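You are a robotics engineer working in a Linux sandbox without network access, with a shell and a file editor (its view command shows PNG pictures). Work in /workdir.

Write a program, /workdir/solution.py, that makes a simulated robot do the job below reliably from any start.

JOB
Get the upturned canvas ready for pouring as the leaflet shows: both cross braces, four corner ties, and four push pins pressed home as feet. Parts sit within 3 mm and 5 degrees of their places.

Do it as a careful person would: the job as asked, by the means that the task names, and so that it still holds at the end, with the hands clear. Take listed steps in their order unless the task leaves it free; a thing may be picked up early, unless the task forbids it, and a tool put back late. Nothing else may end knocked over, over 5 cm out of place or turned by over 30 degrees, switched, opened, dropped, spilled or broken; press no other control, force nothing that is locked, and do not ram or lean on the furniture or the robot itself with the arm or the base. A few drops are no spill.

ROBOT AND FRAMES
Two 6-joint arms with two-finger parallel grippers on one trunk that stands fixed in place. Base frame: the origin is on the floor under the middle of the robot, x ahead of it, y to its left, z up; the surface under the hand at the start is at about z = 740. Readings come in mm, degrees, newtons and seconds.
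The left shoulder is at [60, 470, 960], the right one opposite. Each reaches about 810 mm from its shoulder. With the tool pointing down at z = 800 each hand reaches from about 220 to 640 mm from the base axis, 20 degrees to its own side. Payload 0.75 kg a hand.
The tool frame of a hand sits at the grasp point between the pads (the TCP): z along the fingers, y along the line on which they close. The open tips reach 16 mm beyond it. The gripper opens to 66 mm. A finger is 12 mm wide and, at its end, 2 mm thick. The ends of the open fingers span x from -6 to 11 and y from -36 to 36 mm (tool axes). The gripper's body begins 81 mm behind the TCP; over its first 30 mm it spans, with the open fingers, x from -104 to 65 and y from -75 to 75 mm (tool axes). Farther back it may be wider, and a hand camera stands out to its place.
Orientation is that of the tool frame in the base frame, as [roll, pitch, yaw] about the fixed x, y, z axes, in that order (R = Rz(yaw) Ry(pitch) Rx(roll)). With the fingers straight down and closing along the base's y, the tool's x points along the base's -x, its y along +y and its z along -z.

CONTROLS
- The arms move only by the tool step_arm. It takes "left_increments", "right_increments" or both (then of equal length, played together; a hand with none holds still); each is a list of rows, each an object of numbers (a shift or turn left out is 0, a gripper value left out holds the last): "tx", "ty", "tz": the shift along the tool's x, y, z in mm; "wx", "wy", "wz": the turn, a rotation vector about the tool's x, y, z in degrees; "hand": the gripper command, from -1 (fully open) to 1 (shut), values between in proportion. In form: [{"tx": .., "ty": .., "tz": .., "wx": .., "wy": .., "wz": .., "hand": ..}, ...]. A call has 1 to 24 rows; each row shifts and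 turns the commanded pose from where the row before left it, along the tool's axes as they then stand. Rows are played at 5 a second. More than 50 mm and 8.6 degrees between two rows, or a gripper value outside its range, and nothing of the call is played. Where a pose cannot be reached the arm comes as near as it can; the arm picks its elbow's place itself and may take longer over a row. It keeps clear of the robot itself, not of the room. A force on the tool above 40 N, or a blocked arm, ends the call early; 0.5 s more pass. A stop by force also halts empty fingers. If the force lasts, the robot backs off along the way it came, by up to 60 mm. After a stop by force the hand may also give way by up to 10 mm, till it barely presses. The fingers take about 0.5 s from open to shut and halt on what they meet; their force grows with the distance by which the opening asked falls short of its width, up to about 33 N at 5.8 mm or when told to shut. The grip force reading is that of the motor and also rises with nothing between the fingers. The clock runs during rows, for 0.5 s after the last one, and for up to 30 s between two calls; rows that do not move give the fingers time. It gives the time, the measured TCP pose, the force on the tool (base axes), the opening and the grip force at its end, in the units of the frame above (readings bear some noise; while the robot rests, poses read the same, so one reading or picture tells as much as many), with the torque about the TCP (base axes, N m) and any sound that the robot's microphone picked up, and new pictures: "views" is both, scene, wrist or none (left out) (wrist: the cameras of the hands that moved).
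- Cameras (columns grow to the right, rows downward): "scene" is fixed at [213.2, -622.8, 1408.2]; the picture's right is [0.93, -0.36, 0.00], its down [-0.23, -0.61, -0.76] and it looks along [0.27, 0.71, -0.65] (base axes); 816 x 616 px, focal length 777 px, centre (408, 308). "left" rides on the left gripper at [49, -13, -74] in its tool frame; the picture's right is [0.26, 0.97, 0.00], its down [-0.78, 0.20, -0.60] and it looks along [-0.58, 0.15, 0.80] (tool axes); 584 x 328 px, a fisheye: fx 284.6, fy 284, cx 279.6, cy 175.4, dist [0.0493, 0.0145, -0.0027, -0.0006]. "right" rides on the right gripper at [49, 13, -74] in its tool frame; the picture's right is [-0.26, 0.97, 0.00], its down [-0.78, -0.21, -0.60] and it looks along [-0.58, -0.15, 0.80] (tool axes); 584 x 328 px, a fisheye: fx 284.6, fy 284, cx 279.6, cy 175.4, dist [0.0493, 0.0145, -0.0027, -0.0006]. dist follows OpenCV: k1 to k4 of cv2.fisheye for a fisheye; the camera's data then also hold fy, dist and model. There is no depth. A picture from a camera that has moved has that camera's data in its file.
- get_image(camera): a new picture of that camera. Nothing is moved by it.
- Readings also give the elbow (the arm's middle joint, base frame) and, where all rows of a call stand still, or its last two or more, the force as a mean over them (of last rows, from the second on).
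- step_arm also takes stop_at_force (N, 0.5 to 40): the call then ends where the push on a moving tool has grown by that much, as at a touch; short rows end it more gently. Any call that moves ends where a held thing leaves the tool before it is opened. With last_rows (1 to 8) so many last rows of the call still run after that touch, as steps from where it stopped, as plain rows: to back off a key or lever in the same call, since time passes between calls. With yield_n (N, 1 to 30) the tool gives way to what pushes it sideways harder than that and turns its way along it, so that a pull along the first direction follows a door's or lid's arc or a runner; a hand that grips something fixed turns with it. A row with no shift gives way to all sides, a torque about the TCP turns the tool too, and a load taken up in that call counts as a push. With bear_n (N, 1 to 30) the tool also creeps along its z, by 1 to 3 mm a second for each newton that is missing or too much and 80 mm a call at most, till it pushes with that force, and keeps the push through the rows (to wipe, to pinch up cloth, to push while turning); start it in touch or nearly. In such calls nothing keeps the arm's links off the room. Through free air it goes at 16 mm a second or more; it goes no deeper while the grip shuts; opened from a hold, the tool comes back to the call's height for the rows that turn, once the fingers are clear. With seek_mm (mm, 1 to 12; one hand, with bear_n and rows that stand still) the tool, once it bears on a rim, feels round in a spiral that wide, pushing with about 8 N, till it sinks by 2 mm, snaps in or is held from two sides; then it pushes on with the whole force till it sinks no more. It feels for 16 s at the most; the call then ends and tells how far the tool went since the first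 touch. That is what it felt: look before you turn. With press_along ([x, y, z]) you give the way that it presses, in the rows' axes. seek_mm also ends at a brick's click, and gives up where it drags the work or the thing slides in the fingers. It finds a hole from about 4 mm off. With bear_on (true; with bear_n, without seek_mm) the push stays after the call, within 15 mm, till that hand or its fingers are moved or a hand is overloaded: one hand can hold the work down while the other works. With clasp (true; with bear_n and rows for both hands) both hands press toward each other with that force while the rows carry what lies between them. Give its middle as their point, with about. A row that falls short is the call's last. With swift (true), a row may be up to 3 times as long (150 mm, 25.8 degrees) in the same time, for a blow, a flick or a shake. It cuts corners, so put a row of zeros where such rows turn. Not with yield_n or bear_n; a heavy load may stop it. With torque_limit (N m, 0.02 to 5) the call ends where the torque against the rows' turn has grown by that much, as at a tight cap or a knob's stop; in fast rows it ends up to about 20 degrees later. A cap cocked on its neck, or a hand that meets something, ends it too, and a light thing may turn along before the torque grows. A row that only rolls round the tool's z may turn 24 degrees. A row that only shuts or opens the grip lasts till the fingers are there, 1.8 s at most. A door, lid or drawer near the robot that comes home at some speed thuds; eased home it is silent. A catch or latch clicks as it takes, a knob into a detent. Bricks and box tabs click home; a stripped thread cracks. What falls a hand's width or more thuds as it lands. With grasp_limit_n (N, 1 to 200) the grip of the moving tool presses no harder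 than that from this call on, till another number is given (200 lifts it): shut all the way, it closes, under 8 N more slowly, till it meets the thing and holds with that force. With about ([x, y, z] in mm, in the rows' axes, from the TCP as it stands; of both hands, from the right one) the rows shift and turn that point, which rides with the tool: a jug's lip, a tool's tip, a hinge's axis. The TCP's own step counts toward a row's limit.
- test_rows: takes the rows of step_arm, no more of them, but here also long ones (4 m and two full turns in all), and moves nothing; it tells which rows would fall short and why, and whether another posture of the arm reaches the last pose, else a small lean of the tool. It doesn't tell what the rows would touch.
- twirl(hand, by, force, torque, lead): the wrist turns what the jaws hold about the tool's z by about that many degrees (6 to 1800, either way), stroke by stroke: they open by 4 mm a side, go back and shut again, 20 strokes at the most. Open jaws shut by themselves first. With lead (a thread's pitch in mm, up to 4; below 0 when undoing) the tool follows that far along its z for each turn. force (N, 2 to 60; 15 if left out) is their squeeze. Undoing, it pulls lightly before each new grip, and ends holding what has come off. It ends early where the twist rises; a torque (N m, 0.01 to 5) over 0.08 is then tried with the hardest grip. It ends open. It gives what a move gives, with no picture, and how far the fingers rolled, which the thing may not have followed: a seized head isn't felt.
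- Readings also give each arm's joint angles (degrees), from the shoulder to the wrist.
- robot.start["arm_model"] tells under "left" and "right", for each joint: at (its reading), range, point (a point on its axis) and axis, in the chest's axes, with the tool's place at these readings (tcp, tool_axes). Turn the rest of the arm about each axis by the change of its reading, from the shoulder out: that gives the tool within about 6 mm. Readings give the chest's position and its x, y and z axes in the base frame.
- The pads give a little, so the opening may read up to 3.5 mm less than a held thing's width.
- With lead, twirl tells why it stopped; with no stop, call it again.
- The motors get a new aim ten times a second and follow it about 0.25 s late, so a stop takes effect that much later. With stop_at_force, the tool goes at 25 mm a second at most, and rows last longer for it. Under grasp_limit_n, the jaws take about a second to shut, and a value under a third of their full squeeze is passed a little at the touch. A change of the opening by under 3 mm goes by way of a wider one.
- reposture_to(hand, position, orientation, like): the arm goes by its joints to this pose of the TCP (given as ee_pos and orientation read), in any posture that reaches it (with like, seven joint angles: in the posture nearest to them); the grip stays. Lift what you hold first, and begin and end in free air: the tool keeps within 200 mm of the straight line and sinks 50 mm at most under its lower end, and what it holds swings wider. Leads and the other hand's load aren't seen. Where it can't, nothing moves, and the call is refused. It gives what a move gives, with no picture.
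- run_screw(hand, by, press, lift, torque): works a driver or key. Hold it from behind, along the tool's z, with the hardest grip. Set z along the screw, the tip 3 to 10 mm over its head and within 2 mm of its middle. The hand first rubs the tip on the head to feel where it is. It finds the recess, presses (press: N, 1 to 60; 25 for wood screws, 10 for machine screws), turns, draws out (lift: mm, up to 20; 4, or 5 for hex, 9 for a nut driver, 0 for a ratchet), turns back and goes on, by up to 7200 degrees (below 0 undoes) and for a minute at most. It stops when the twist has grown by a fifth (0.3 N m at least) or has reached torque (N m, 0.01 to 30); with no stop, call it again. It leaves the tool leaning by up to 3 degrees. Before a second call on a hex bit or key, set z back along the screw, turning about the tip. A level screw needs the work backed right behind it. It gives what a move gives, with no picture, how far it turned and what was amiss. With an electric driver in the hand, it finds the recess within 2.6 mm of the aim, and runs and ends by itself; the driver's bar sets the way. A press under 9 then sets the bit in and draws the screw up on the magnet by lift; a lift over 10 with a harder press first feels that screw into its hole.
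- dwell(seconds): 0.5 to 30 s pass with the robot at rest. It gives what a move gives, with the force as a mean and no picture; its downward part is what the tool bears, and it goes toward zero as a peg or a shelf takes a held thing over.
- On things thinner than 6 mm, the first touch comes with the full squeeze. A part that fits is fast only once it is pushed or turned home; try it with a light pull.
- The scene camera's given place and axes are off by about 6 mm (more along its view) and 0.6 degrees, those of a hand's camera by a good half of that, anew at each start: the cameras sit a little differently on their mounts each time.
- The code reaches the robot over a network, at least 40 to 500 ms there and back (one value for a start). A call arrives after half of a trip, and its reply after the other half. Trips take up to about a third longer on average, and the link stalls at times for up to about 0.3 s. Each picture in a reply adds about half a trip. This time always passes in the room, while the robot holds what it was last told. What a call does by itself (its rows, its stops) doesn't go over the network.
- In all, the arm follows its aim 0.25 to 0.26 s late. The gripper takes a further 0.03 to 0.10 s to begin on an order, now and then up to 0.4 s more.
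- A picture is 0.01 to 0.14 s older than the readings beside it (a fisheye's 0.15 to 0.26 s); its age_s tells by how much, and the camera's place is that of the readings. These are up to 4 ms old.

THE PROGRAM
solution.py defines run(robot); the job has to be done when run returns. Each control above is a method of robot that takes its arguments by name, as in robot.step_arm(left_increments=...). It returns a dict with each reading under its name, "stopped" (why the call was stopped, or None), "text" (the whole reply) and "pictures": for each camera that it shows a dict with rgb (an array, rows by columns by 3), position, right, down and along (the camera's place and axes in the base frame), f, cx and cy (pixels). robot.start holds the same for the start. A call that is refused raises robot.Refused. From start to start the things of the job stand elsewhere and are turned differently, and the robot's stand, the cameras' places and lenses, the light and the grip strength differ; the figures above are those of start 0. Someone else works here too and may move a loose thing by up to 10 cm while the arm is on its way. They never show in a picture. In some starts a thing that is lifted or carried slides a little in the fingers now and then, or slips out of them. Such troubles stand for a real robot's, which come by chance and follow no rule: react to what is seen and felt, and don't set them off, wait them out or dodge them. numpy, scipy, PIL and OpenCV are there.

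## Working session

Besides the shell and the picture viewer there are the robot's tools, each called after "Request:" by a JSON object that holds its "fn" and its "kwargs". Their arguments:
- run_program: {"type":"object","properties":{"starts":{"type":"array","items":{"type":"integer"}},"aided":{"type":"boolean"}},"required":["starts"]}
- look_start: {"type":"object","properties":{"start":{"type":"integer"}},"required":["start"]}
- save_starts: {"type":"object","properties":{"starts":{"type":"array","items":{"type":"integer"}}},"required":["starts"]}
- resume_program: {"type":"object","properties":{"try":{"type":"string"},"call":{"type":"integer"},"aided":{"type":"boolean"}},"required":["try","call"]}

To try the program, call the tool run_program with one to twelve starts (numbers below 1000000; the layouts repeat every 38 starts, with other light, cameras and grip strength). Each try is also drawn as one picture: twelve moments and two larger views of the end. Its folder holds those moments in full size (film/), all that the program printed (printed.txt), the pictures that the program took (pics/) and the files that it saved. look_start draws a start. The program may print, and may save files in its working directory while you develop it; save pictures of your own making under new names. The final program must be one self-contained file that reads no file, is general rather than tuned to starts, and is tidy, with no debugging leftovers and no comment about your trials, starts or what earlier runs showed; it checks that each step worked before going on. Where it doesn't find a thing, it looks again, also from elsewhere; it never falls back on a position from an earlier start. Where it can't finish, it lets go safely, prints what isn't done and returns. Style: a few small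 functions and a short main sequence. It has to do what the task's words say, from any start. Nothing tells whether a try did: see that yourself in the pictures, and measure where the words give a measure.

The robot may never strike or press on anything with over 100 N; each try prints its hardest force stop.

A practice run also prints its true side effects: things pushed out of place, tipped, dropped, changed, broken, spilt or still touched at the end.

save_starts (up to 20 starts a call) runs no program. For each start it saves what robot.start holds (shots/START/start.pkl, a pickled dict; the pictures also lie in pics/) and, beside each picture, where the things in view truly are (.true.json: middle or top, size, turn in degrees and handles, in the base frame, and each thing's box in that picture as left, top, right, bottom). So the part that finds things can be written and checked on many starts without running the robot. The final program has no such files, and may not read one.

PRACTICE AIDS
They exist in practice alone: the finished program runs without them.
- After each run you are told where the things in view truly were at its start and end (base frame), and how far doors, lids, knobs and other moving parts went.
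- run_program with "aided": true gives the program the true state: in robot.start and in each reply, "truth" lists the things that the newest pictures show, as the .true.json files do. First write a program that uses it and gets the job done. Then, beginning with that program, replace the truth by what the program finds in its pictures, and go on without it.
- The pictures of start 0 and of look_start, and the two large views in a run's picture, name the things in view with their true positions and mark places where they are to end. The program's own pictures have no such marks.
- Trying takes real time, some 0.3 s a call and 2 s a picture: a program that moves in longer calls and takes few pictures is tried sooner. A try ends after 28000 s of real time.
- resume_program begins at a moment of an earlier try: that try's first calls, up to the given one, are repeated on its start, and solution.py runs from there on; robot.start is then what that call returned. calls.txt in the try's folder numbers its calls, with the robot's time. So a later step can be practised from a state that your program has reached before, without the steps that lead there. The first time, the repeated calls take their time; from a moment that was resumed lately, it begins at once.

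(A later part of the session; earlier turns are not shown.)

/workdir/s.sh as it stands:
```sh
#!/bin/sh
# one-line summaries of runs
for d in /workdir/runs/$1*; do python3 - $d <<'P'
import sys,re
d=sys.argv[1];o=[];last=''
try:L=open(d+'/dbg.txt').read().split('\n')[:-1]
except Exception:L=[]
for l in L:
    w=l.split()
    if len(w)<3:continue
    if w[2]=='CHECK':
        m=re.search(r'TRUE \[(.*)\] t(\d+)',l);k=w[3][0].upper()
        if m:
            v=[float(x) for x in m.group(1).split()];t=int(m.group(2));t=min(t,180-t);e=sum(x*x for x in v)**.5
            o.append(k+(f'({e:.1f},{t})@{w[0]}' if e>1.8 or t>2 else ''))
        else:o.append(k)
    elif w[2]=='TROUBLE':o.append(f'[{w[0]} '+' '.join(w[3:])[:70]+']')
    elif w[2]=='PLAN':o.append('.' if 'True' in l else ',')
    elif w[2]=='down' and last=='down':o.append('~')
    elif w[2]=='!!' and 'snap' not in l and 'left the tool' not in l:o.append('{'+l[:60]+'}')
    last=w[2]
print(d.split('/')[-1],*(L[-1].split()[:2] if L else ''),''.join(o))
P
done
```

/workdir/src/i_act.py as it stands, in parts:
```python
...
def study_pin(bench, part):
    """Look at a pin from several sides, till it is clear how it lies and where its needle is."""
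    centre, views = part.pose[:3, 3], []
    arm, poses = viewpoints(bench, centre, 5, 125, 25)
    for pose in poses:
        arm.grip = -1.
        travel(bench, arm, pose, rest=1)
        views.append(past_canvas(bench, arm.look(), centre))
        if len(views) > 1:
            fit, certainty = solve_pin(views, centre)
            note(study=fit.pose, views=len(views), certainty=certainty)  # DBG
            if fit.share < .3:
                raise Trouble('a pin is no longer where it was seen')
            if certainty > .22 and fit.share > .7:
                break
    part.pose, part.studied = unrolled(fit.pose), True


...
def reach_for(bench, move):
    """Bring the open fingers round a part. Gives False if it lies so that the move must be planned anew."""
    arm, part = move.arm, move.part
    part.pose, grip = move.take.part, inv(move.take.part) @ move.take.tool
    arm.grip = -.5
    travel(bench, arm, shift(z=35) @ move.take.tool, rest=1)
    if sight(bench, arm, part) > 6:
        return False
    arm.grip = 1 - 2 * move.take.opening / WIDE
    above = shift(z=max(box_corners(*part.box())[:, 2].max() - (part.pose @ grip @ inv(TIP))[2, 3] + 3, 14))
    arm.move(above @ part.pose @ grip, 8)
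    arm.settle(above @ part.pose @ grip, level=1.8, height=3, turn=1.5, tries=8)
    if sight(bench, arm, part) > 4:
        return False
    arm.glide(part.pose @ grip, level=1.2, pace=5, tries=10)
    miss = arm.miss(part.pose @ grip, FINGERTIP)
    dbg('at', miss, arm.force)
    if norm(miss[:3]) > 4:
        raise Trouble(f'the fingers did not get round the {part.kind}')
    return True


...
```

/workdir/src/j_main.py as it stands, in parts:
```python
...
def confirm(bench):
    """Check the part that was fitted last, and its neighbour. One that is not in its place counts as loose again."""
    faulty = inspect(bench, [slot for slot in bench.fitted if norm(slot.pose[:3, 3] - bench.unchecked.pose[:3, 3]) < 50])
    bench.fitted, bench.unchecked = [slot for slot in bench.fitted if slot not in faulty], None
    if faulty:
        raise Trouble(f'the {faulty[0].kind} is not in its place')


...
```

Request:
{"fn": "run_program", "kwargs": {"starts": [6,7,13,16,18,22,23,25,29,31,33,34], "aided": true}}

```text
start 6: the program ran to its end; ended at 1703 s after 803 calls; force stops 0; side effects: none; picture: runs/024_start6/film.png
truly, at the start (base frame, mm): upturned canvas middle [408.0, 0.0, 759.0], turned 88.0 degrees; cross brace middle [435.0, 148.0, 751.0], turned -180.0 degrees; cross brace middle [435.0, 196.0, 751.0], turned -180.0 degrees; corner tie middle [303.0, -196.0, 750.0], turned -113.0 degrees; corner tie middle [409.0, -196.0, 750.0], turned -92.0 degrees; corner tie middle [461.0, -196.0, 750.0], turned -89.0 degrees; corner tie middle [513.0, -196.0, 750.0], turned -94.0 degrees; red push pin middle [674.0, 277.0, 749.0], turned -56.0 degrees; red push pin middle [581.0, 79.0, 749.0], turned 170.0 degrees; red push pin middle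 [560.0, 291.0, 749.0], turned -117.0 degrees; red push pin middle [588.0, 329.0, 749.0], turned -109.0 degrees; prep board middle [435.0, 2.0, 748.0], turned -90.0 degrees; purple t-shirt middle [400.0, -397.0, 761.0], its own corners (two of the hem, then the upper outer ends) [[357.0, -405.0, 745.0], [342.0, -378.0, 742.0], [386.0, -442.0, 741.0], [342.0, -323.0, 741.0]], the middle of its top edge [438.0, -408.0, 746.0], 27% lying open; leaflet middle [699.0, -26.0, 873.0], turned -90.0 degrees
truly, at the end (base frame, mm): upturned canvas middle [449.0, -21.0, 759.0], turned 88.0 degrees; cross brace middle [449.0, -21.0, 760.0], turned 88.0 degrees; cross brace middle [449.0, -21.0, 760.0], turned 178.0 degrees; corner tie middle [381.0, -85.0, 769.0], turned -47.0 degrees; corner tie middle [517.0, 42.0, 769.0], turned 133.0 degrees; corner tie middle [513.0, -90.0, 769.0], turned -137.0 degrees; corner tie middle [386.0, 47.0, 769.0], turned -137.0 degrees; red push pin middle [361.0, 74.0, 775.0], turned -101.0 degrees; red push pin middle [581.0, 79.0, 749.0], turned 171.0 degrees; red push pin middle [538.0, -116.0, 775.0], turned 141.0 degrees; red push pin middle [544.0, 68.0, 776.0], turned -33.0 degrees; purple t-shirt middle [400.0, -397.0, 761.0], its own corners (two of the hem, then the upper outer ends) [[357.0, -405.0, 745.0], [342.0, -378.0, 742.0], [386.0, -442.0, 741.0], [342.0, -323.0, 741.0]], the middle of its top edge [438.0, -408.0, 746.0], 27% lying open; yellow t-shirt middle [411.0, 380.0, 763.0], its own corners (two of the hem, then the upper outer ends) [[321.0, 389.0, 742.0], [369.0, 311.0, 755.0], [437.0, 280.0, 751.0], [410.0, 487.0, 741.0]], the middle of its top edge [503.0, 316.0, 754.0], 24% lying open; teal paint jar middle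 [350.0, -600.0, 772.0], turned -100.0 degrees; gold paint jar middle [335.0, -685.0, 772.0], turned -83.0 degrees; pink paint jar middle [425.0, -665.0, 772.0], turned -87.0 degrees
Not done: pin - at last, no pin can be reached

start 7: the program ran to its end; ended at 2370 s after 1222 calls; force stops 0; side effects: none; picture: runs/024_start7/film.png
truly, at the start (base frame, mm): upturned canvas middle [435.0, 2.0, 759.0], turned -90.0 degrees; cross brace middle [435.0, 148.0, 751.0], turned -180.0 degrees; cross brace middle [435.0, 196.0, 751.0], turned -180.0 degrees; corner tie middle [357.0, -196.0, 750.0], turned -87.0 degrees; corner tie middle [409.0, -196.0, 750.0], turned -92.0 degrees; corner tie middle [495.0, -177.0, 750.0], turned 82.0 degrees; corner tie middle [297.0, -181.0, 750.0], turned -82.0 degrees; red push pin middle [274.0, 132.0, 749.0], turned 143.0 degrees; red push pin middle [559.0, 330.0, 749.0], turned 3.0 degrees; red push pin middle [623.0, 216.0, 750.0], turned 169.0 degrees; red push pin middle [580.0, 184.0, 749.0], turned -98.0 degrees; prep board middle [435.0, 2.0, 748.0], turned -90.0 degrees; yellow t-shirt middle [412.0, 380.0, 763.0], its own corners (two of the hem, then the upper outer ends) [[321.0, 389.0, 742.0], [370.0, 311.0, 755.0], [437.0, 279.0, 751.0], [410.0, 487.0, 741.0]], the middle of its top edge [503.0, 316.0, 754.0], 24% lying open; purple t-shirt middle [399.0, -397.0, 761.0], its own corners (two of the hem, then the upper outer ends) [[356.0, -405.0, 745.0], [342.0, -378.0, 742.0], [385.0, -442.0, 741.0], [342.0, -324.0, 741.0]], the middle of its top edge [438.0, -408.0, 746.0], 27% lying open
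truly, at the end (base frame, mm): upturned canvas middle [417.0, 13.0, 759.0], turned -88.0 degrees; cross brace middle [417.0, 14.0, 760.0], turned 92.0 degrees; cross brace middle [417.0, 14.0, 760.0], turned -178.0 degrees; corner tie middle [485.0, -50.0, 769.0], turned 47.0 degrees; corner tie middle [480.0, 81.0, 769.0], turned -43.0 degrees; corner tie middle [348.0, 77.0, 769.0], turned 47.0 degrees; corner tie middle [353.0, -54.0, 769.0], turned -43.0 degrees; red push pin middle [512.0, -76.0, 775.0], turned -89.0 degrees; red push pin middle [506.0, 108.0, 776.0], turned -114.0 degrees; red push pin middle [219.0, 20.0, 55.0], turned -170.0 degrees; red push pin middle [322.0, 103.0, 776.0], turned 51.0 degrees; purple t-shirt middle [399.0, -397.0, 761.0], its own corners (two of the hem, then the upper outer ends) [[356.0, -405.0, 745.0], [342.0, -378.0, 742.0], [385.0, -442.0, 741.0], [342.0, -324.0, 741.0]], the middle of its top edge [438.0, -408.0, 746.0], 27% lying open; yellow t-shirt middle [412.0, 380.0, 763.0], its own corners (two of the hem, then the upper outer ends) [[321.0, 389.0, 742.0], [370.0, 311.0, 755.0], [437.0, 279.0, 751.0], [410.0, 487.0, 741.0]], the middle of its top edge [503.0, 316.0, 754.0], 24% lying open; teal paint jar middle [350.0, -600.0, 772.0], turned -100.0 degrees; gold paint jar middle [335.0, -685.0, 772.0], turned -83.0 degrees; pink paint jar middle [425.0, -665.0, 772.0], turned -87.0 degrees
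Not done: pin - at last, no pin can be reached

start 13: the program ran to its end; ended at 1684 s after 843 calls; force stops 0; side effects: none; picture: runs/024_start13/film.png
truly, at the start (base frame, mm): upturned canvas middle [385.0, -48.0, 759.0], turned -90.0 degrees; cross brace middle [385.0, 98.0, 751.0], turned 180.0 degrees; cross brace middle [385.0, 146.0, 751.0], turned 180.0 degrees; corner tie middle [285.0, -248.0, 750.0], turned 27.0 degrees; corner tie middle [359.0, -246.0, 750.0], turned -92.0 degrees; corner tie middle [411.0, -246.0, 750.0], turned -89.0 degrees; corner tie middle [498.0, -253.0, 750.0], turned -115.0 degrees; red push pin middle [552.0, 218.0, 749.0], turned -63.0 degrees; red push pin middle [274.0, 173.0, 755.0], turned 178.0 degrees; red push pin middle [535.0, 53.0, 753.0], turned -41.0 degrees; red push pin middle [559.0, 281.0, 749.0], turned -11.0 degrees; yellow t-shirt middle [362.0, 330.0, 763.0], its own corners (two of the hem, then the upper outer ends) [[271.0, 339.0, 742.0], [320.0, 261.0, 755.0], [387.0, 229.0, 751.0], [360.0, 437.0, 741.0]], the middle of its top edge [453.0, 266.0, 754.0], 24% lying open; prep board middle [385.0, -48.0, 748.0], turned -90.0 degrees; leaflet middle [643.0, -48.0, 873.0], turned -90.0 degrees; purple t-shirt middle [349.0, -447.0, 761.0], its own corners (two of the hem, then the upper outer ends) [[306.0, -455.0, 745.0], [292.0, -428.0, 742.0], [335.0, -492.0, 741.0], [292.0, -374.0, 741.0]], the middle of its top edge [388.0, -458.0, 746.0], 27% lying open
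truly, at the end (base frame, mm): upturned canvas middle [381.0, -52.0, 759.0], turned -89.0 degrees; cross brace middle [381.0, -52.0, 760.0], turned 91.0 degrees; cross brace middle [381.0, -52.0, 760.0], turned 1.0 degrees; corner tie middle [446.0, 15.0, 769.0], turned -44.0 degrees; corner tie middle [315.0, 12.0, 769.0], turned 46.0 degrees; corner tie middle [448.0, -117.0, 769.0], turned -134.0 degrees; corner tie middle [316.0, -119.0, 769.0], turned 136.0 degrees; red push pin middle [290.0, -145.0, 775.0], turned -152.0 degrees; red push pin middle [472.0, 41.0, 775.0], turned -168.0 degrees; red push pin middle [288.0, 38.0, 775.0], turned -27.0 degrees; red push pin middle [474.0, -143.0, 775.0], turned 60.0 degrees; purple t-shirt middle [349.0, -447.0, 761.0], its own corners (two of the hem, then the upper outer ends) [[306.0, -455.0, 745.0], [292.0, -428.0, 742.0], [335.0, -492.0, 741.0], [292.0, -374.0, 741.0]], the middle of its top edge [388.0, -458.0, 746.0], 27% lying open; yellow t-shirt middle [362.0, 330.0, 763.0], its own corners (two of the hem, then the upper outer ends) [[271.0, 339.0, 742.0], [320.0, 261.0, 755.0], [387.0, 229.0, 751.0], [360.0, 437.0, 741.0]], the middle of its top edge [453.0, 266.0, 754.0], 24% lying open; teal paint jar middle [300.0, -650.0, 772.0], turned -100.0 degrees; pink paint jar middle [375.0, -715.0, 772.0], turned -87.0 degrees; gold paint jar middle [285.0, -735.0, 772.0], turned -83.0 degrees
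Both braces, four ties and four pins are in place.

start 16: the program ran to its end; ended at 1242 s after 665 calls; force stops 0; side effects: none; picture: runs/024_start16/film.png
truly, at the start (base frame, mm): upturned canvas middle [435.0, 52.0, 759.0], turned -90.0 degrees; cross brace middle [435.0, 198.0, 751.0], turned 180.0 degrees; cross brace middle [435.0, 246.0, 751.0], turned 180.0 degrees; corner tie middle [309.0, -162.0, 750.0], turned -122.0 degrees; corner tie middle [409.0, -146.0, 750.0], turned -92.0 degrees; corner tie middle [461.0, -146.0, 750.0], turned -89.0 degrees; corner tie middle [513.0, -146.0, 750.0], turned -94.0 degrees; red push pin middle [268.0, 136.0, 749.0], turned 136.0 degrees; red push pin middle [409.0, 296.0, 767.0], turned 90.0 degrees; red push pin middle [294.0, 275.0, 751.0], turned -77.0 degrees; red push pin middle [582.0, 172.0, 749.0], turned 176.0 degrees; prep board middle [435.0, 52.0, 748.0], turned -90.0 degrees; yellow t-shirt middle [412.0, 430.0, 763.0], its own corners (two of the hem, then the upper outer ends) [[321.0, 439.0, 742.0], [370.0, 361.0, 755.0], [437.0, 329.0, 751.0], [410.0, 537.0, 741.0]], the middle of its top edge [503.0, 366.0, 754.0], 24% lying open; purple t-shirt middle [399.0, -347.0, 761.0], its own corners (two of the hem, then the upper outer ends) [[356.0, -355.0, 745.0], [342.0, -328.0, 742.0], [385.0, -392.0, 741.0], [342.0, -274.0, 741.0]], the middle of its top edge [438.0, -358.0, 746.0], 27% lying open; leaflet middle [693.0, 52.0, 873.0], turned -90.0 degrees
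truly, at the end (base frame, mm): upturned canvas middle [435.0, 54.0, 759.0], turned -90.0 degrees; cross brace middle [435.0, 54.0, 760.0], turned 90.0 degrees; cross brace middle [435.0, 54.0, 760.0], turned 0.0 degrees; corner tie middle [369.0, 120.0, 769.0], turned 45.0 degrees; corner tie middle [501.0, 120.0, 769.0], turned 135.0 degrees; corner tie middle [369.0, -12.0, 769.0], turned -45.0 degrees; corner tie middle [501.0, -12.0, 769.0], turned -135.0 degrees; red push pin middle [527.0, -38.0, 775.0], turned -55.0 degrees; red push pin middle [527.0, 146.0, 775.0], turned 25.0 degrees; red push pin middle [343.0, 146.0, 775.0], turned -89.0 degrees; red push pin middle [343.0, -38.0, 775.0], turned 122.0 degrees; purple t-shirt middle [399.0, -347.0, 761.0], its own corners (two of the hem, then the upper outer ends) [[356.0, -355.0, 745.0], [342.0, -328.0, 742.0], [385.0, -392.0, 741.0], [342.0, -274.0, 741.0]], the middle of its top edge [438.0, -358.0, 746.0], 27% lying open; yellow t-shirt middle [412.0, 430.0, 763.0], its own corners (two of the hem, then the upper outer ends) [[321.0, 439.0, 742.0], [370.0, 361.0, 755.0], [437.0, 329.0, 751.0], [410.0, 537.0, 741.0]], the middle of its top edge [503.0, 366.0, 754.0], 24% lying open; teal paint jar middle [350.0, -550.0, 772.0], turned -100.0 degrees; gold paint jar middle [335.0, -635.0, 772.0], turned -83.0 degrees; pink paint jar middle [425.0, -615.0, 772.0], turned -87.0 degrees
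Both braces, four ties and four pins are in place.

start 18: the program ran to its end; ended at 1241 s after 811 calls; force stops 0; side effects: none; picture: runs/024_start18/film.png
truly, at the start (base frame, mm): upturned canvas middle [385.0, -48.0, 759.0], turned -90.0 degrees; cross brace middle [385.0, 98.0, 751.0], turned 180.0 degrees; cross brace middle [385.0, 146.0, 751.0], turned 180.0 degrees; corner tie middle [307.0, -246.0, 750.0], turned -87.0 degrees; corner tie middle [359.0, -246.0, 750.0], turned -92.0 degrees; corner tie middle [411.0, -246.0, 750.0], turned -89.0 degrees; corner tie middle [463.0, -246.0, 750.0], turned -94.0 degrees; red push pin middle [226.0, 36.0, 749.0], turned 11.0 degrees; red push pin middle [485.0, 261.0, 749.0], turned 76.0 degrees; red push pin middle [235.0, 157.0, 749.0], turned 77.0 degrees; red push pin middle [533.0, 132.0, 749.0], turned 149.0 degrees; yellow t-shirt middle [362.0, 330.0, 763.0], its own corners (two of the hem, then the upper outer ends) [[271.0, 339.0, 742.0], [320.0, 261.0, 755.0], [387.0, 229.0, 751.0], [360.0, 437.0, 741.0]], the middle of its top edge [453.0, 266.0, 754.0], 24% lying open; prep board middle [385.0, -48.0, 748.0], turned -90.0 degrees; leaflet middle [642.0, -3.0, 873.0], turned -92.0 degrees
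truly, at the end (base frame, mm): upturned canvas middle [364.0, -71.0, 759.0], turned -90.0 degrees; cross brace middle [364.0, -72.0, 760.0], turned -90.0 degrees; cross brace middle [364.0, -71.0, 760.0], turned -180.0 degrees; corner tie middle [298.0, -6.0, 769.0], turned 45.0 degrees; corner tie middle [298.0, -137.0, 769.0], turned -45.0 degrees; corner tie middle [430.0, -137.0, 769.0], turned -135.0 degrees; red push pin middle [456.0, -163.0, 775.0], turned -54.0 degrees; red push pin middle [272.0, -163.0, 775.0], turned -134.0 degrees; red push pin middle [456.0, 21.0, 775.0], turned -99.0 degrees; purple t-shirt middle [349.0, -447.0, 761.0], its own corners (two of the hem, then the upper outer ends) [[306.0, -455.0, 745.0], [292.0, -428.0, 742.0], [335.0, -492.0, 741.0], [292.0, -374.0, 741.0]], the middle of its top edge [388.0, -458.0, 746.0], 27% lying open; yellow t-shirt middle [362.0, 330.0, 763.0], its own corners (two of the hem, then the upper outer ends) [[271.0, 339.0, 742.0], [320.0, 261.0, 755.0], [387.0, 229.0, 751.0], [360.0, 437.0, 741.0]], the middle of its top edge [453.0, 266.0, 754.0], 24% lying open; teal paint jar middle [300.0, -650.0, 772.0], turned -100.0 degrees; folded teal t-shirt middle [600.0, -429.0, 770.0], turned -89.0 degrees; pink paint jar middle [375.0, -715.0, 772.0], turned -87.0 degrees; gold paint jar middle [285.0, -735.0, 772.0], turned -83.0 degrees; folded teal t-shirt middle [606.0, -424.0, 750.0], turned -91.0 degrees
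Both braces, four ties and four pins are in place.

start 22: the program ran to its end; ended at 1523 s after 861 calls; force stops 0; side effects: prep pin3 on the floor; picture: runs/024_start22/film.png
truly, at the start (base frame, mm): upturned canvas middle [385.0, -48.0, 759.0], turned -90.0 degrees; cross brace middle [385.0, 98.0, 751.0], turned 180.0 degrees; cross brace middle [385.0, 146.0, 751.0], turned 180.0 degrees; corner tie middle [273.0, -229.0, 750.0], turned 129.0 degrees; corner tie middle [359.0, -246.0, 750.0], turned -92.0 degrees; corner tie middle [403.0, -241.0, 750.0], turned 81.0 degrees; corner tie middle [463.0, -246.0, 750.0], turned -94.0 degrees; red push pin middle [533.0, 154.0, 749.0], turned 158.0 degrees; red push pin middle [578.0, 251.0, 749.0], turned 52.0 degrees; red push pin middle [509.0, 260.0, 749.0], turned -99.0 degrees; red push pin middle [501.0, 243.0, 749.0], turned -106.0 degrees; prep board middle [385.0, -48.0, 748.0], turned -90.0 degrees; yellow t-shirt middle [362.0, 330.0, 763.0], its own corners (two of the hem, then the upper outer ends) [[271.0, 339.0, 742.0], [320.0, 261.0, 755.0], [387.0, 229.0, 751.0], [360.0, 437.0, 741.0]], the middle of its top edge [453.0, 266.0, 754.0], 24% lying open; leaflet middle [643.0, -48.0, 873.0], turned -90.0 degrees; purple t-shirt middle [349.0, -447.0, 761.0], its own corners (two of the hem, then the upper outer ends) [[306.0, -455.0, 745.0], [292.0, -428.0, 742.0], [335.0, -492.0, 741.0], [292.0, -374.0, 741.0]], the middle of its top edge [388.0, -458.0, 746.0], 27% lying open
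truly, at the end (base frame, mm): upturned canvas middle [387.0, -48.0, 759.0], turned -90.0 degrees; cross brace middle [387.0, -48.0, 760.0], turned 90.0 degrees; cross brace middle [387.0, -48.0, 760.0], turned 0.0 degrees; corner tie middle [321.0, -114.0, 769.0], turned 135.0 degrees; corner tie middle [453.0, -113.0, 769.0], turned 45.0 degrees; corner tie middle [321.0, 19.0, 769.0], turned -135.0 degrees; corner tie middle [453.0, 18.0, 769.0], turned -45.0 degrees; red push pin middle [295.0, 44.0, 776.0], turned -31.0 degrees; red push pin middle [478.0, 45.0, 776.0], turned -115.0 degrees; red push pin middle [479.0, -139.0, 775.0], turned 148.0 degrees; yellow t-shirt middle [362.0, 330.0, 763.0], its own corners (two of the hem, then the upper outer ends) [[271.0, 339.0, 742.0], [320.0, 261.0, 755.0], [387.0, 229.0, 751.0], [360.0, 437.0, 741.0]], the middle of its top edge [453.0, 266.0, 754.0], 24% lying open; purple t-shirt middle [349.0, -447.0, 761.0], its own corners (two of the hem, then the upper outer ends) [[306.0, -455.0, 745.0], [292.0, -428.0, 742.0], [335.0, -492.0, 741.0], [292.0, -374.0, 741.0]], the middle of its top edge [388.0, -458.0, 746.0], 27% lying open; teal paint jar middle [300.0, -650.0, 772.0], turned -100.0 degrees; folded teal t-shirt middle [600.0, -429.0, 770.0], turned -89.0 degrees; pink paint jar middle [375.0, -715.0, 772.0], turned -87.0 degrees; gold paint jar middle [285.0, -735.0, 772.0], turned -83.0 degrees
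Not done: pin - at last, no pin can be reached

start 23: the program ran to its end; ended at 1212 s after 694 calls; force stops 0; side effects: none; picture: runs/024_start23/film.png
truly, at the start (base frame, mm): upturned canvas middle [519.0, -40.0, 759.0], turned 1.0 degrees; cross brace middle [485.0, 98.0, 751.0], turned -180.0 degrees; cross brace middle [485.0, 146.0, 751.0], turned -180.0 degrees; corner tie middle [388.0, -188.0, 750.0], turned -7.0 degrees; corner tie middle [351.0, -94.0, 750.0], turned -88.0 degrees; corner tie middle [511.0, -246.0, 750.0], turned -89.0 degrees; corner tie middle [380.0, -267.0, 750.0], turned -107.0 degrees; red push pin middle [332.0, 122.0, 749.0], turned 70.0 degrees; red push pin middle [459.0, 196.0, 767.0], turned 90.0 degrees; red push pin middle [629.0, 146.0, 749.0], turned -3.0 degrees; red push pin middle [598.0, 287.0, 749.0], turned -80.0 degrees; yellow t-shirt middle [462.0, 330.0, 763.0], its own corners (two of the hem, then the upper outer ends) [[371.0, 339.0, 742.0], [420.0, 261.0, 755.0], [487.0, 229.0, 751.0], [460.0, 437.0, 741.0]], the middle of its top edge [553.0, 266.0, 754.0], 24% lying open; prep board middle [485.0, -48.0, 748.0], turned -90.0 degrees; purple t-shirt middle [449.0, -447.0, 761.0], its own corners (two of the hem, then the upper outer ends) [[406.0, -455.0, 745.0], [392.0, -428.0, 742.0], [435.0, -492.0, 741.0], [392.0, -374.0, 741.0]], the middle of its top edge [488.0, -458.0, 746.0], 27% lying open
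truly, at the end (base frame, mm): upturned canvas middle [522.0, -40.0, 759.0], turned 0.0 degrees; cross brace middle [522.0, -40.0, 760.0], turned 90.0 degrees; cross brace middle [522.0, -40.0, 760.0], turned 180.0 degrees; corner tie middle [587.0, -106.0, 769.0], turned -135.0 degrees; corner tie middle [588.0, 25.0, 769.0], turned -45.0 degrees; corner tie middle [456.0, 26.0, 769.0], turned 44.0 degrees; corner tie middle [455.0, -106.0, 769.0], turned -45.0 degrees; red push pin middle [430.0, 53.0, 775.0], turned -62.0 degrees; red push pin middle [614.0, 51.0, 775.0], turned 14.0 degrees; red push pin middle [429.0, -131.0, 775.0], turned 87.0 degrees; red push pin middle [613.0, -133.0, 775.0], turned 117.0 degrees; purple t-shirt middle [449.0, -447.0, 761.0], its own corners (two of the hem, then the upper outer ends) [[406.0, -455.0, 745.0], [392.0, -428.0, 742.0], [435.0, -492.0, 741.0], [392.0, -374.0, 741.0]], the middle of its top edge [488.0, -458.0, 746.0], 27% lying open; yellow t-shirt middle [462.0, 330.0, 763.0], its own corners (two of the hem, then the upper outer ends) [[371.0, 339.0, 742.0], [420.0, 261.0, 755.0], [487.0, 229.0, 751.0], [460.0, 437.0, 741.0]], the middle of its top edge [553.0, 266.0, 754.0], 24% lying open; teal paint jar middle [400.0, -650.0, 772.0], turned -100.0 degrees; gold paint jar middle [385.0, -735.0, 772.0], turned -83.0 degrees; pink paint jar middle [475.0, -715.0, 772.0], turned -87.0 degrees
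Both braces, four ties and four pins are in place.

start 25: the program ran to its end; ended at 1458 s after 848 calls; force stops 0; side effects: none; picture: runs/024_start25/film.png
truly, at the start (base frame, mm): upturned canvas middle [485.0, -48.0, 759.0], turned -90.0 degrees; cross brace middle [485.0, 98.0, 751.0], turned -180.0 degrees; cross brace middle [485.0, 146.0, 751.0], turned -180.0 degrees; corner tie middle [407.0, -246.0, 750.0], turned -87.0 degrees; corner tie middle [361.0, -259.0, 750.0], turned 86.0 degrees; corner tie middle [511.0, -246.0, 750.0], turned -89.0 degrees; corner tie middle [596.0, -244.0, 750.0], turned 89.0 degrees; red push pin middle [359.0, 163.0, 755.0], turned 9.0 degrees; red push pin middle [338.0, -55.0, 749.0], turned 6.0 degrees; red push pin middle [636.0, 50.0, 749.0], turned 7.0 degrees; red push pin middle [362.0, 211.0, 755.0], turned -103.0 degrees; prep board middle [485.0, -48.0, 748.0], turned -90.0 degrees; yellow t-shirt middle [462.0, 330.0, 763.0], its own corners (two of the hem, then the upper outer ends) [[371.0, 339.0, 742.0], [420.0, 261.0, 755.0], [487.0, 230.0, 751.0], [460.0, 437.0, 741.0]], the middle of its top edge [553.0, 266.0, 754.0], 24% lying open; purple t-shirt middle [450.0, -447.0, 761.0], its own corners (two of the hem, then the upper outer ends) [[407.0, -455.0, 745.0], [392.0, -428.0, 742.0], [436.0, -492.0, 741.0], [392.0, -373.0, 741.0]], the middle of its top edge [488.0, -458.0, 746.0], 27% lying open
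truly, at the end (base frame, mm): upturned canvas middle [486.0, -49.0, 759.0], turned -90.0 degrees; cross brace middle [486.0, -49.0, 760.0], turned 89.0 degrees; cross brace middle [486.0, -49.0, 760.0], turned 180.0 degrees; corner tie middle [420.0, 17.0, 769.0], turned 44.0 degrees; corner tie middle [552.0, 17.0, 769.0], turned -45.0 degrees; corner tie middle [551.0, -115.0, 769.0], turned 45.0 degrees; corner tie middle [419.0, -114.0, 769.0], turned -45.0 degrees; red push pin middle [578.0, 42.0, 775.0], turned -73.0 degrees; red push pin middle [394.0, 44.0, 775.0], turned 4.0 degrees; red push pin middle [636.0, 50.0, 749.0], turned 7.0 degrees; red push pin middle [577.0, -142.0, 775.0], turned 173.0 degrees; purple t-shirt middle [450.0, -447.0, 761.0], its own corners (two of the hem, then the upper outer ends) [[407.0, -455.0, 745.0], [392.0, -428.0, 742.0], [436.0, -492.0, 741.0], [392.0, -373.0, 741.0]], the middle of its top edge [488.0, -458.0, 746.0], 27% lying open; yellow t-shirt middle [462.0, 330.0, 763.0], its own corners (two of the hem, then the upper outer ends) [[371.0, 339.0, 742.0], [420.0, 261.0, 755.0], [487.0, 230.0, 751.0], [460.0, 437.0, 741.0]], the middle of its top edge [553.0, 266.0, 754.0], 24% lying open; teal paint jar middle [400.0, -650.0, 772.0], turned -100.0 degrees; gold paint jar middle [385.0, -735.0, 772.0], turned -83.0 degrees; pink paint jar middle [475.0, -715.0, 772.0], turned -87.0 degrees
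Not done: pin - at last, no pin can be reached

start 29: the program ran to its end; ended at 1650 s after 958 calls; force stops 0; side effects: none; picture: runs/024_start29/film.png
truly, at the start (base frame, mm): upturned canvas middle [385.0, -48.0, 759.0], turned -90.0 degrees; cross brace middle [385.0, 98.0, 751.0], turned -180.0 degrees; cross brace middle [385.0, 146.0, 751.0], turned -180.0 degrees; corner tie middle [294.0, -229.0, 750.0], turned 57.0 degrees; corner tie middle [359.0, -246.0, 750.0], turned -92.0 degrees; corner tie middle [411.0, -246.0, 750.0], turned -89.0 degrees; corner tie middle [500.0, -247.0, 750.0], turned 121.0 degrees; red push pin middle [260.0, 194.0, 755.0], turned -1.0 degrees; red push pin middle [583.0, 257.0, 749.0], turned 56.0 degrees; red push pin middle [537.0, 106.0, 749.0], turned 1.0 degrees; red push pin middle [519.0, 270.0, 749.0], turned -80.0 degrees; prep board middle [385.0, -48.0, 748.0], turned -90.0 degrees; yellow t-shirt middle [362.0, 330.0, 763.0], its own corners (two of the hem, then the upper outer ends) [[271.0, 339.0, 742.0], [320.0, 261.0, 755.0], [387.0, 229.0, 751.0], [360.0, 437.0, 741.0]], the middle of its top edge [453.0, 266.0, 754.0], 24% lying open; leaflet middle [643.0, -48.0, 873.0], turned -90.0 degrees
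truly, at the end (base frame, mm): upturned canvas middle [389.0, -53.0, 759.0], turned -90.0 degrees; cross brace middle [389.0, -53.0, 760.0], turned 89.0 degrees; cross brace middle [389.0, -53.0, 760.0], turned 0.0 degrees; corner tie middle [323.0, -118.0, 769.0], turned 135.0 degrees; corner tie middle [323.0, 14.0, 769.0], turned 45.0 degrees; corner tie middle [454.0, -120.0, 769.0], turned 44.0 degrees; corner tie middle [455.0, 12.0, 769.0], turned -45.0 degrees; red push pin middle [480.0, -146.0, 775.0], turned -56.0 degrees; red push pin middle [482.0, 38.0, 775.0], turned -32.0 degrees; red push pin middle [297.0, -143.0, 776.0], turned 118.0 degrees; red push pin middle [298.0, 40.0, 775.0], turned 88.0 degrees; purple t-shirt middle [349.0, -447.0, 761.0], its own corners (two of the hem, then the upper outer ends) [[306.0, -455.0, 745.0], [292.0, -428.0, 742.0], [335.0, -492.0, 741.0], [292.0, -374.0, 741.0]], the middle of its top edge [388.0, -458.0, 746.0], 27% lying open; yellow t-shirt middle [362.0, 330.0, 763.0], its own corners (two of the hem, then the upper outer ends) [[271.0, 339.0, 742.0], [320.0, 261.0, 755.0], [387.0, 229.0, 751.0], [360.0, 437.0, 741.0]], the middle of its top edge [453.0, 266.0, 754.0], 24% lying open; teal paint jar middle [300.0, -650.0, 772.0], turned -100.0 degrees; folded teal t-shirt middle [600.0, -429.0, 770.0], turned -89.0 degrees; pink paint jar middle [375.0, -715.0, 772.0], turned -87.0 degrees
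Both braces, four ties and four pins are in place.

start 31: the program ran to its end; ended at 1348 s after 648 calls; force stops 1, the hardest at 41 N; side effects: none; picture: runs/024_start31/film.png
truly, at the start (base frame, mm): upturned canvas middle [435.0, 2.0, 759.0], turned -90.0 degrees; cross brace middle [435.0, 148.0, 751.0], turned -180.0 degrees; cross brace middle [435.0, 196.0, 751.0], turned -180.0 degrees; corner tie middle [357.0, -196.0, 750.0], turned -87.0 degrees; corner tie middle [291.0, -109.0, 748.0], turned 88.0 degrees; corner tie middle [438.0, -165.0, 750.0], turned -9.0 degrees; corner tie middle [513.0, -196.0, 750.0], turned -94.0 degrees; red push pin middle [506.0, 248.0, 767.0], turned 153.0 degrees; red push pin middle [606.0, 212.0, 749.0], turned 109.0 degrees; red push pin middle [587.0, 138.0, 749.0], turned -12.0 degrees; red push pin middle [551.0, 241.0, 755.0], turned 21.0 degrees; prep board middle [435.0, 2.0, 748.0], turned -90.0 degrees; yellow t-shirt middle [411.0, 380.0, 763.0], its own corners (two of the hem, then the upper outer ends) [[321.0, 389.0, 742.0], [370.0, 311.0, 755.0], [437.0, 279.0, 751.0], [410.0, 487.0, 741.0]], the middle of its top edge [503.0, 316.0, 754.0], 24% lying open; purple t-shirt middle [400.0, -397.0, 761.0], its own corners (two of the hem, then the upper outer ends) [[357.0, -405.0, 745.0], [342.0, -378.0, 742.0], [386.0, -442.0, 741.0], [342.0, -323.0, 741.0]], the middle of its top edge [438.0, -408.0, 746.0], 27% lying open; leaflet middle [694.0, -6.0, 873.0], turned -90.0 degrees
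truly, at the end (base frame, mm): upturned canvas middle [433.0, 13.0, 759.0], turned -92.0 degrees; cross brace middle [434.0, 13.0, 760.0], turned 88.0 degrees; cross brace middle [445.0, 17.0, 771.0], turned 179.0 degrees; corner tie middle [357.0, -196.0, 750.0], turned -87.0 degrees; corner tie middle [290.0, -109.0, 748.0], turned 89.0 degrees; corner tie middle [438.0, -165.0, 750.0], turned -9.0 degrees; corner tie middle [513.0, -196.0, 750.0], turned -94.0 degrees; red push pin middle [501.0, 248.0, 767.0], turned 153.0 degrees; red push pin middle [606.0, 212.0, 749.0], turned 109.0 degrees; red push pin middle [587.0, 138.0, 749.0], turned -12.0 degrees; red push pin middle [551.0, 241.0, 755.0], turned 21.0 degrees; purple t-shirt middle [400.0, -397.0, 761.0], its own corners (two of the hem, then the upper outer ends) [[357.0, -405.0, 745.0], [342.0, -378.0, 742.0], [386.0, -442.0, 741.0], [342.0, -323.0, 741.0]], the middle of its top edge [438.0, -408.0, 746.0], 27% lying open; yellow t-shirt middle [411.0, 380.0, 763.0], its own corners (two of the hem, then the upper outer ends) [[321.0, 389.0, 742.0], [370.0, 311.0, 755.0], [437.0, 279.0, 751.0], [410.0, 487.0, 741.0]], the middle of its top edge [503.0, 316.0, 754.0], 24% lying open; teal paint jar middle [350.0, -600.0, 772.0], turned -100.0 degrees; gold paint jar middle [335.0, -685.0, 772.0], turned -83.0 degrees; pink paint jar middle [425.0, -665.0, 772.0], turned -87.0 degrees
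Not done: upper brace, tie, tie, tie, tie, pin, pin, pin, pin - at last, no upper brace can be reached

start 33: the program ran to its end; ended at 1798 s after 921 calls; force stops 0; side effects: none; picture: runs/024_start33/film.png
truly, at the start (base frame, mm): upturned canvas middle [435.0, 2.0, 759.0], turned -90.0 degrees; cross brace middle [411.0, 161.0, 751.0], turned 0.0 degrees; cross brace middle [435.0, 196.0, 751.0], turned 180.0 degrees; corner tie middle [357.0, -196.0, 750.0], turned -87.0 degrees; corner tie middle [409.0, -196.0, 750.0], turned -92.0 degrees; corner tie middle [461.0, -196.0, 750.0], turned -89.0 degrees; corner tie middle [531.0, -192.0, 750.0], turned -67.0 degrees; red push pin middle [288.0, 183.0, 749.0], turned 110.0 degrees; red push pin middle [409.0, 246.0, 767.0], turned 90.0 degrees; red push pin middle [324.0, 240.0, 758.0], turned -25.0 degrees; red push pin middle [586.0, 123.0, 753.0], turned -73.0 degrees; prep board middle [435.0, 2.0, 748.0], turned -90.0 degrees; yellow t-shirt middle [412.0, 380.0, 763.0], its own corners (two of the hem, then the upper outer ends) [[321.0, 389.0, 742.0], [370.0, 311.0, 755.0], [437.0, 279.0, 751.0], [410.0, 487.0, 741.0]], the middle of its top edge [503.0, 316.0, 754.0], 24% lying open; leaflet middle [693.0, 2.0, 873.0], turned -90.0 degrees; purple t-shirt middle [399.0, -397.0, 761.0], its own corners (two of the hem, then the upper outer ends) [[356.0, -405.0, 745.0], [342.0, -378.0, 742.0], [385.0, -442.0, 741.0], [342.0, -324.0, 741.0]], the middle of its top edge [438.0, -408.0, 746.0], 27% lying open
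truly, at the end (base frame, mm): upturned canvas middle [441.0, -9.0, 759.0], turned -89.0 degrees; cross brace middle [442.0, -9.0, 760.0], turned -89.0 degrees; cross brace middle [442.0, -9.0, 760.0], turned -179.0 degrees; corner tie middle [506.0, 58.0, 769.0], turned -44.0 degrees; corner tie middle [509.0, -73.0, 769.0], turned 46.0 degrees; corner tie middle [378.0, -77.0, 769.0], turned 136.0 degrees; corner tie middle [374.0, 55.0, 769.0], turned -134.0 degrees; red push pin middle [535.0, -99.0, 775.0], turned -60.0 degrees; red push pin middle [531.0, 85.0, 775.0], turned -45.0 degrees; red push pin middle [352.0, 83.0, 775.0], turned 71.0 degrees; red push pin middle [351.0, -103.0, 775.0], turned 177.0 degrees; purple t-shirt middle [399.0, -397.0, 761.0], its own corners (two of the hem, then the upper outer ends) [[356.0, -405.0, 745.0], [342.0, -378.0, 742.0], [385.0, -442.0, 741.0], [342.0, -324.0, 741.0]], the middle of its top edge [438.0, -408.0, 746.0], 27% lying open; yellow t-shirt middle [412.0, 380.0, 763.0], its own corners (two of the hem, then the upper outer ends) [[321.0, 389.0, 742.0], [370.0, 311.0, 755.0], [437.0, 279.0, 751.0], [410.0, 487.0, 741.0]], the middle of its top edge [503.0, 316.0, 754.0], 24% lying open; teal paint jar middle [350.0, -600.0, 772.0], turned -100.0 degrees; gold paint jar middle [335.0, -685.0, 772.0], turned -83.0 degrees; pink paint jar middle [425.0, -665.0, 772.0], turned -87.0 degrees
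Both braces, four ties and four pins are in place.

start 34: the program ran to its end; ended at 2310 s after 1139 calls; force stops 0; side effects: none; picture: runs/024_start34/film.png
truly, at the start (base frame, mm): upturned canvas middle [435.0, 102.0, 759.0], turned -90.0 degrees; cross brace middle [435.0, 248.0, 751.0], turned 180.0 degrees; cross brace middle [435.0, 296.0, 751.0], turned 180.0 degrees; corner tie middle [357.0, -96.0, 750.0], turned -87.0 degrees; corner tie middle [409.0, -96.0, 750.0], turned -92.0 degrees; corner tie middle [461.0, -96.0, 750.0], turned -89.0 degrees; corner tie middle [513.0, -96.0, 750.0], turned -94.0 degrees; red push pin middle [612.0, 467.0, 749.0], turned -81.0 degrees; red push pin middle [277.0, 243.0, 749.0], turned 131.0 degrees; red push pin middle [281.0, 329.0, 749.0], turned -12.0 degrees; red push pin middle [562.0, 132.0, 759.0], turned -65.0 degrees; purple t-shirt middle [399.0, -297.0, 761.0], its own corners (two of the hem, then the upper outer ends) [[356.0, -305.0, 745.0], [342.0, -278.0, 742.0], [385.0, -342.0, 741.0], [342.0, -224.0, 741.0]], the middle of its top edge [438.0, -308.0, 746.0], 27% lying open; yellow t-shirt middle [412.0, 480.0, 763.0], its own corners (two of the hem, then the upper outer ends) [[321.0, 489.0, 742.0], [370.0, 411.0, 755.0], [437.0, 379.0, 751.0], [410.0, 587.0, 741.0]], the middle of its top edge [503.0, 416.0, 754.0], 24% lying open; prep board middle [435.0, 102.0, 748.0], turned -90.0 degrees; folded teal t-shirt middle [650.0, -279.0, 770.0], turned -89.0 degrees; leaflet middle [698.0, 82.0, 873.0], turned -91.0 degrees
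truly, at the end (base frame, mm): upturned canvas middle [435.0, 102.0, 759.0], turned -90.0 degrees; cross brace middle [435.0, 101.0, 760.0], turned -90.0 degrees; cross brace middle [435.0, 101.0, 760.0], turned -180.0 degrees; corner tie middle [500.0, 167.0, 769.0], turned -45.0 degrees; corner tie middle [502.0, 36.0, 769.0], turned -135.0 degrees; corner tie middle [369.0, 167.0, 769.0], turned 45.0 degrees; corner tie middle [370.0, 35.0, 769.0], turned -45.0 degrees; red push pin middle [527.0, 10.0, 775.0], turned -133.0 degrees; red push pin middle [342.0, 193.0, 775.0], turned 176.0 degrees; red push pin middle [343.0, 9.0, 775.0], turned -93.0 degrees; red push pin middle [526.0, 194.0, 775.0], turned 35.0 degrees; teal paint jar middle [350.0, -500.0, 772.0], turned -100.0 degrees; purple t-shirt middle [399.0, -297.0, 761.0], its own corners (two of the hem, then the upper outer ends) [[356.0, -305.0, 745.0], [342.0, -278.0, 742.0], [385.0, -342.0, 741.0], [342.0, -224.0, 741.0]], the middle of its top edge [438.0, -308.0, 746.0], 27% lying open; yellow t-shirt middle [412.0, 480.0, 763.0], its own corners (two of the hem, then the upper outer ends) [[321.0, 489.0, 742.0], [370.0, 411.0, 755.0], [437.0, 379.0, 751.0], [410.0, 587.0, 741.0]], the middle of its top edge [503.0, 416.0, 754.0], 24% lying open; gold paint jar middle [335.0, -585.0, 772.0], turned -83.0 degrees; pink paint jar middle [425.0, -565.0, 772.0], turned -87.0 degrees
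Both braces, four ties and four pins are in place.
```

```bash
cd /workdir && cp -r src old/src_024 && ./s.sh 024 | sed 's/ is no longer where it was seen/ gone/g;s/no pin can be reached/NP/g;s/ is not in its place/ NIP/g;s/the fingers did not get round the/notround/g;s/the //g;s/ brace//g'
```

```text
024_start13 841 1676s ...L....U,.T.T.T.T..P(61.9,47)@410[410 pin NIP]..P,,.[518 notround pin]..P.,.P(11.2,89)@691[691 pin NIP]..P,,.P
024_start16 664 1238s .L.U[136 upper NIP].U,.T.T.T.T..P,,.P,,.P,,.P
024_start18 809 1233s .[86 canvas gone].L.U,.T.T.T.T,,.P,,.P,,.P(3.3,89)@661[661 pin NIP]..P,,.P(0.0,3)@806
024_start22 860 1513s .L......U,.T.T.T.T,,.P(2.4,4)@433,,.P,,.[563 stopped in row 1 (left hand): held thing left tool; comman]{564 909s !! ['heard: thud, thud, thud']},,.P(1.0,4)@659,[664 a pin gone][687 NP][711 NP][735 NP][759 NP][783 NP].[813 a pin gone][836 NP][860 NP]
024_start23 693 1208s .L.[110 upper gone].U.~~~~T(10.0,0)@230[230 tie NIP].T.T.T.T..P,,,.P.P,,.P
024_start25 847 1449s .L.U,.T.T.T[315 no tie can be reached].T,,[402 stopped in row 2 (left hand): held thing left tool; comman]..P,,.P(9.3,89)@557[557 pin NIP]..P,,.P[704 NP][727 NP][751 NP][775 NP][799 NP][823 NP][847 NP]
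024_start29 956 1642s ..L.[116 upper has slipped][117 stopped in row 1 (left hand): held thing left tool; comman]..U,.T.T.T.T.,,.[459 canvas gone]P(10.3,89)@488[488 pin NIP].,,.P,,.P(60.0,89)@699[699 pin NIP],,.P,,.P,,.P(2.2,4)@953
024_start31 647 1331s ..L.U[155 upper NIP]...U[231 upper NIP].[276 canvas gone].......[343 fingers missed upper]..[389 fingers missed upper][416 no upper can be reached]..........{544 1102s !! ['stopped in row 2 (left hand): force on th}[556 stopped in row 2 (left hand): force on tool passed its limit a].....[596 upper gone][623 no upper can be reached][647 no upper can be reached]
024_start33 919 1789s .L.U,.T.T.T.T..P,,.P(1.0,3)@465..P(7.7,89)@526[526 pin NIP],,.[632 canvas gone]P(10.7,89)@660[660 pin NIP]..P(3.9,2)@750,[756 a pin gone]..P(1.9,89)@836[836 pin NIP]..P
024_start34 1138 2304s .L[90 lower NIP]...L[161 lower NIP].L[228 lower NIP]..[266 notround lower].L[331 lower NIP].L[394 lower NIP].L.U.T,.T,.T.T..P,,.P(90.2,89)@851[851 pin NIP]..P(4.4,89)@940[940 pin NIP],.P.,,.P.P
024_start6 802 1691s .[83 canvas gone].L.U,.T.T.T.T,,.P(0.9,4)@463,,.P,,.P[610 NP][634 NP][658 NP][682 NP][706 NP][730 NP][754 NP][778 NP][802 NP]
024_start7 1221 2356s .L.U,.T.T.T..T..P(1.7,3)@399,,.P(10.4,80)@475[475 pin NIP],,.[575 canvas gone]P(7.0,89)@604[604 pin NIP]..P(4.2,4)@689[689 pin NIP],.[749 canvas gone]..P,[838 a pin gone],,,.P(4.1,3)@953[953 pin NIP]..[1014 canvas gone]..P(1.3,4)@1097,,.{1191 2286s !! ['heard: thud']}P(183.8,0)@1197[1197 pin NIP][1221 NP]
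```

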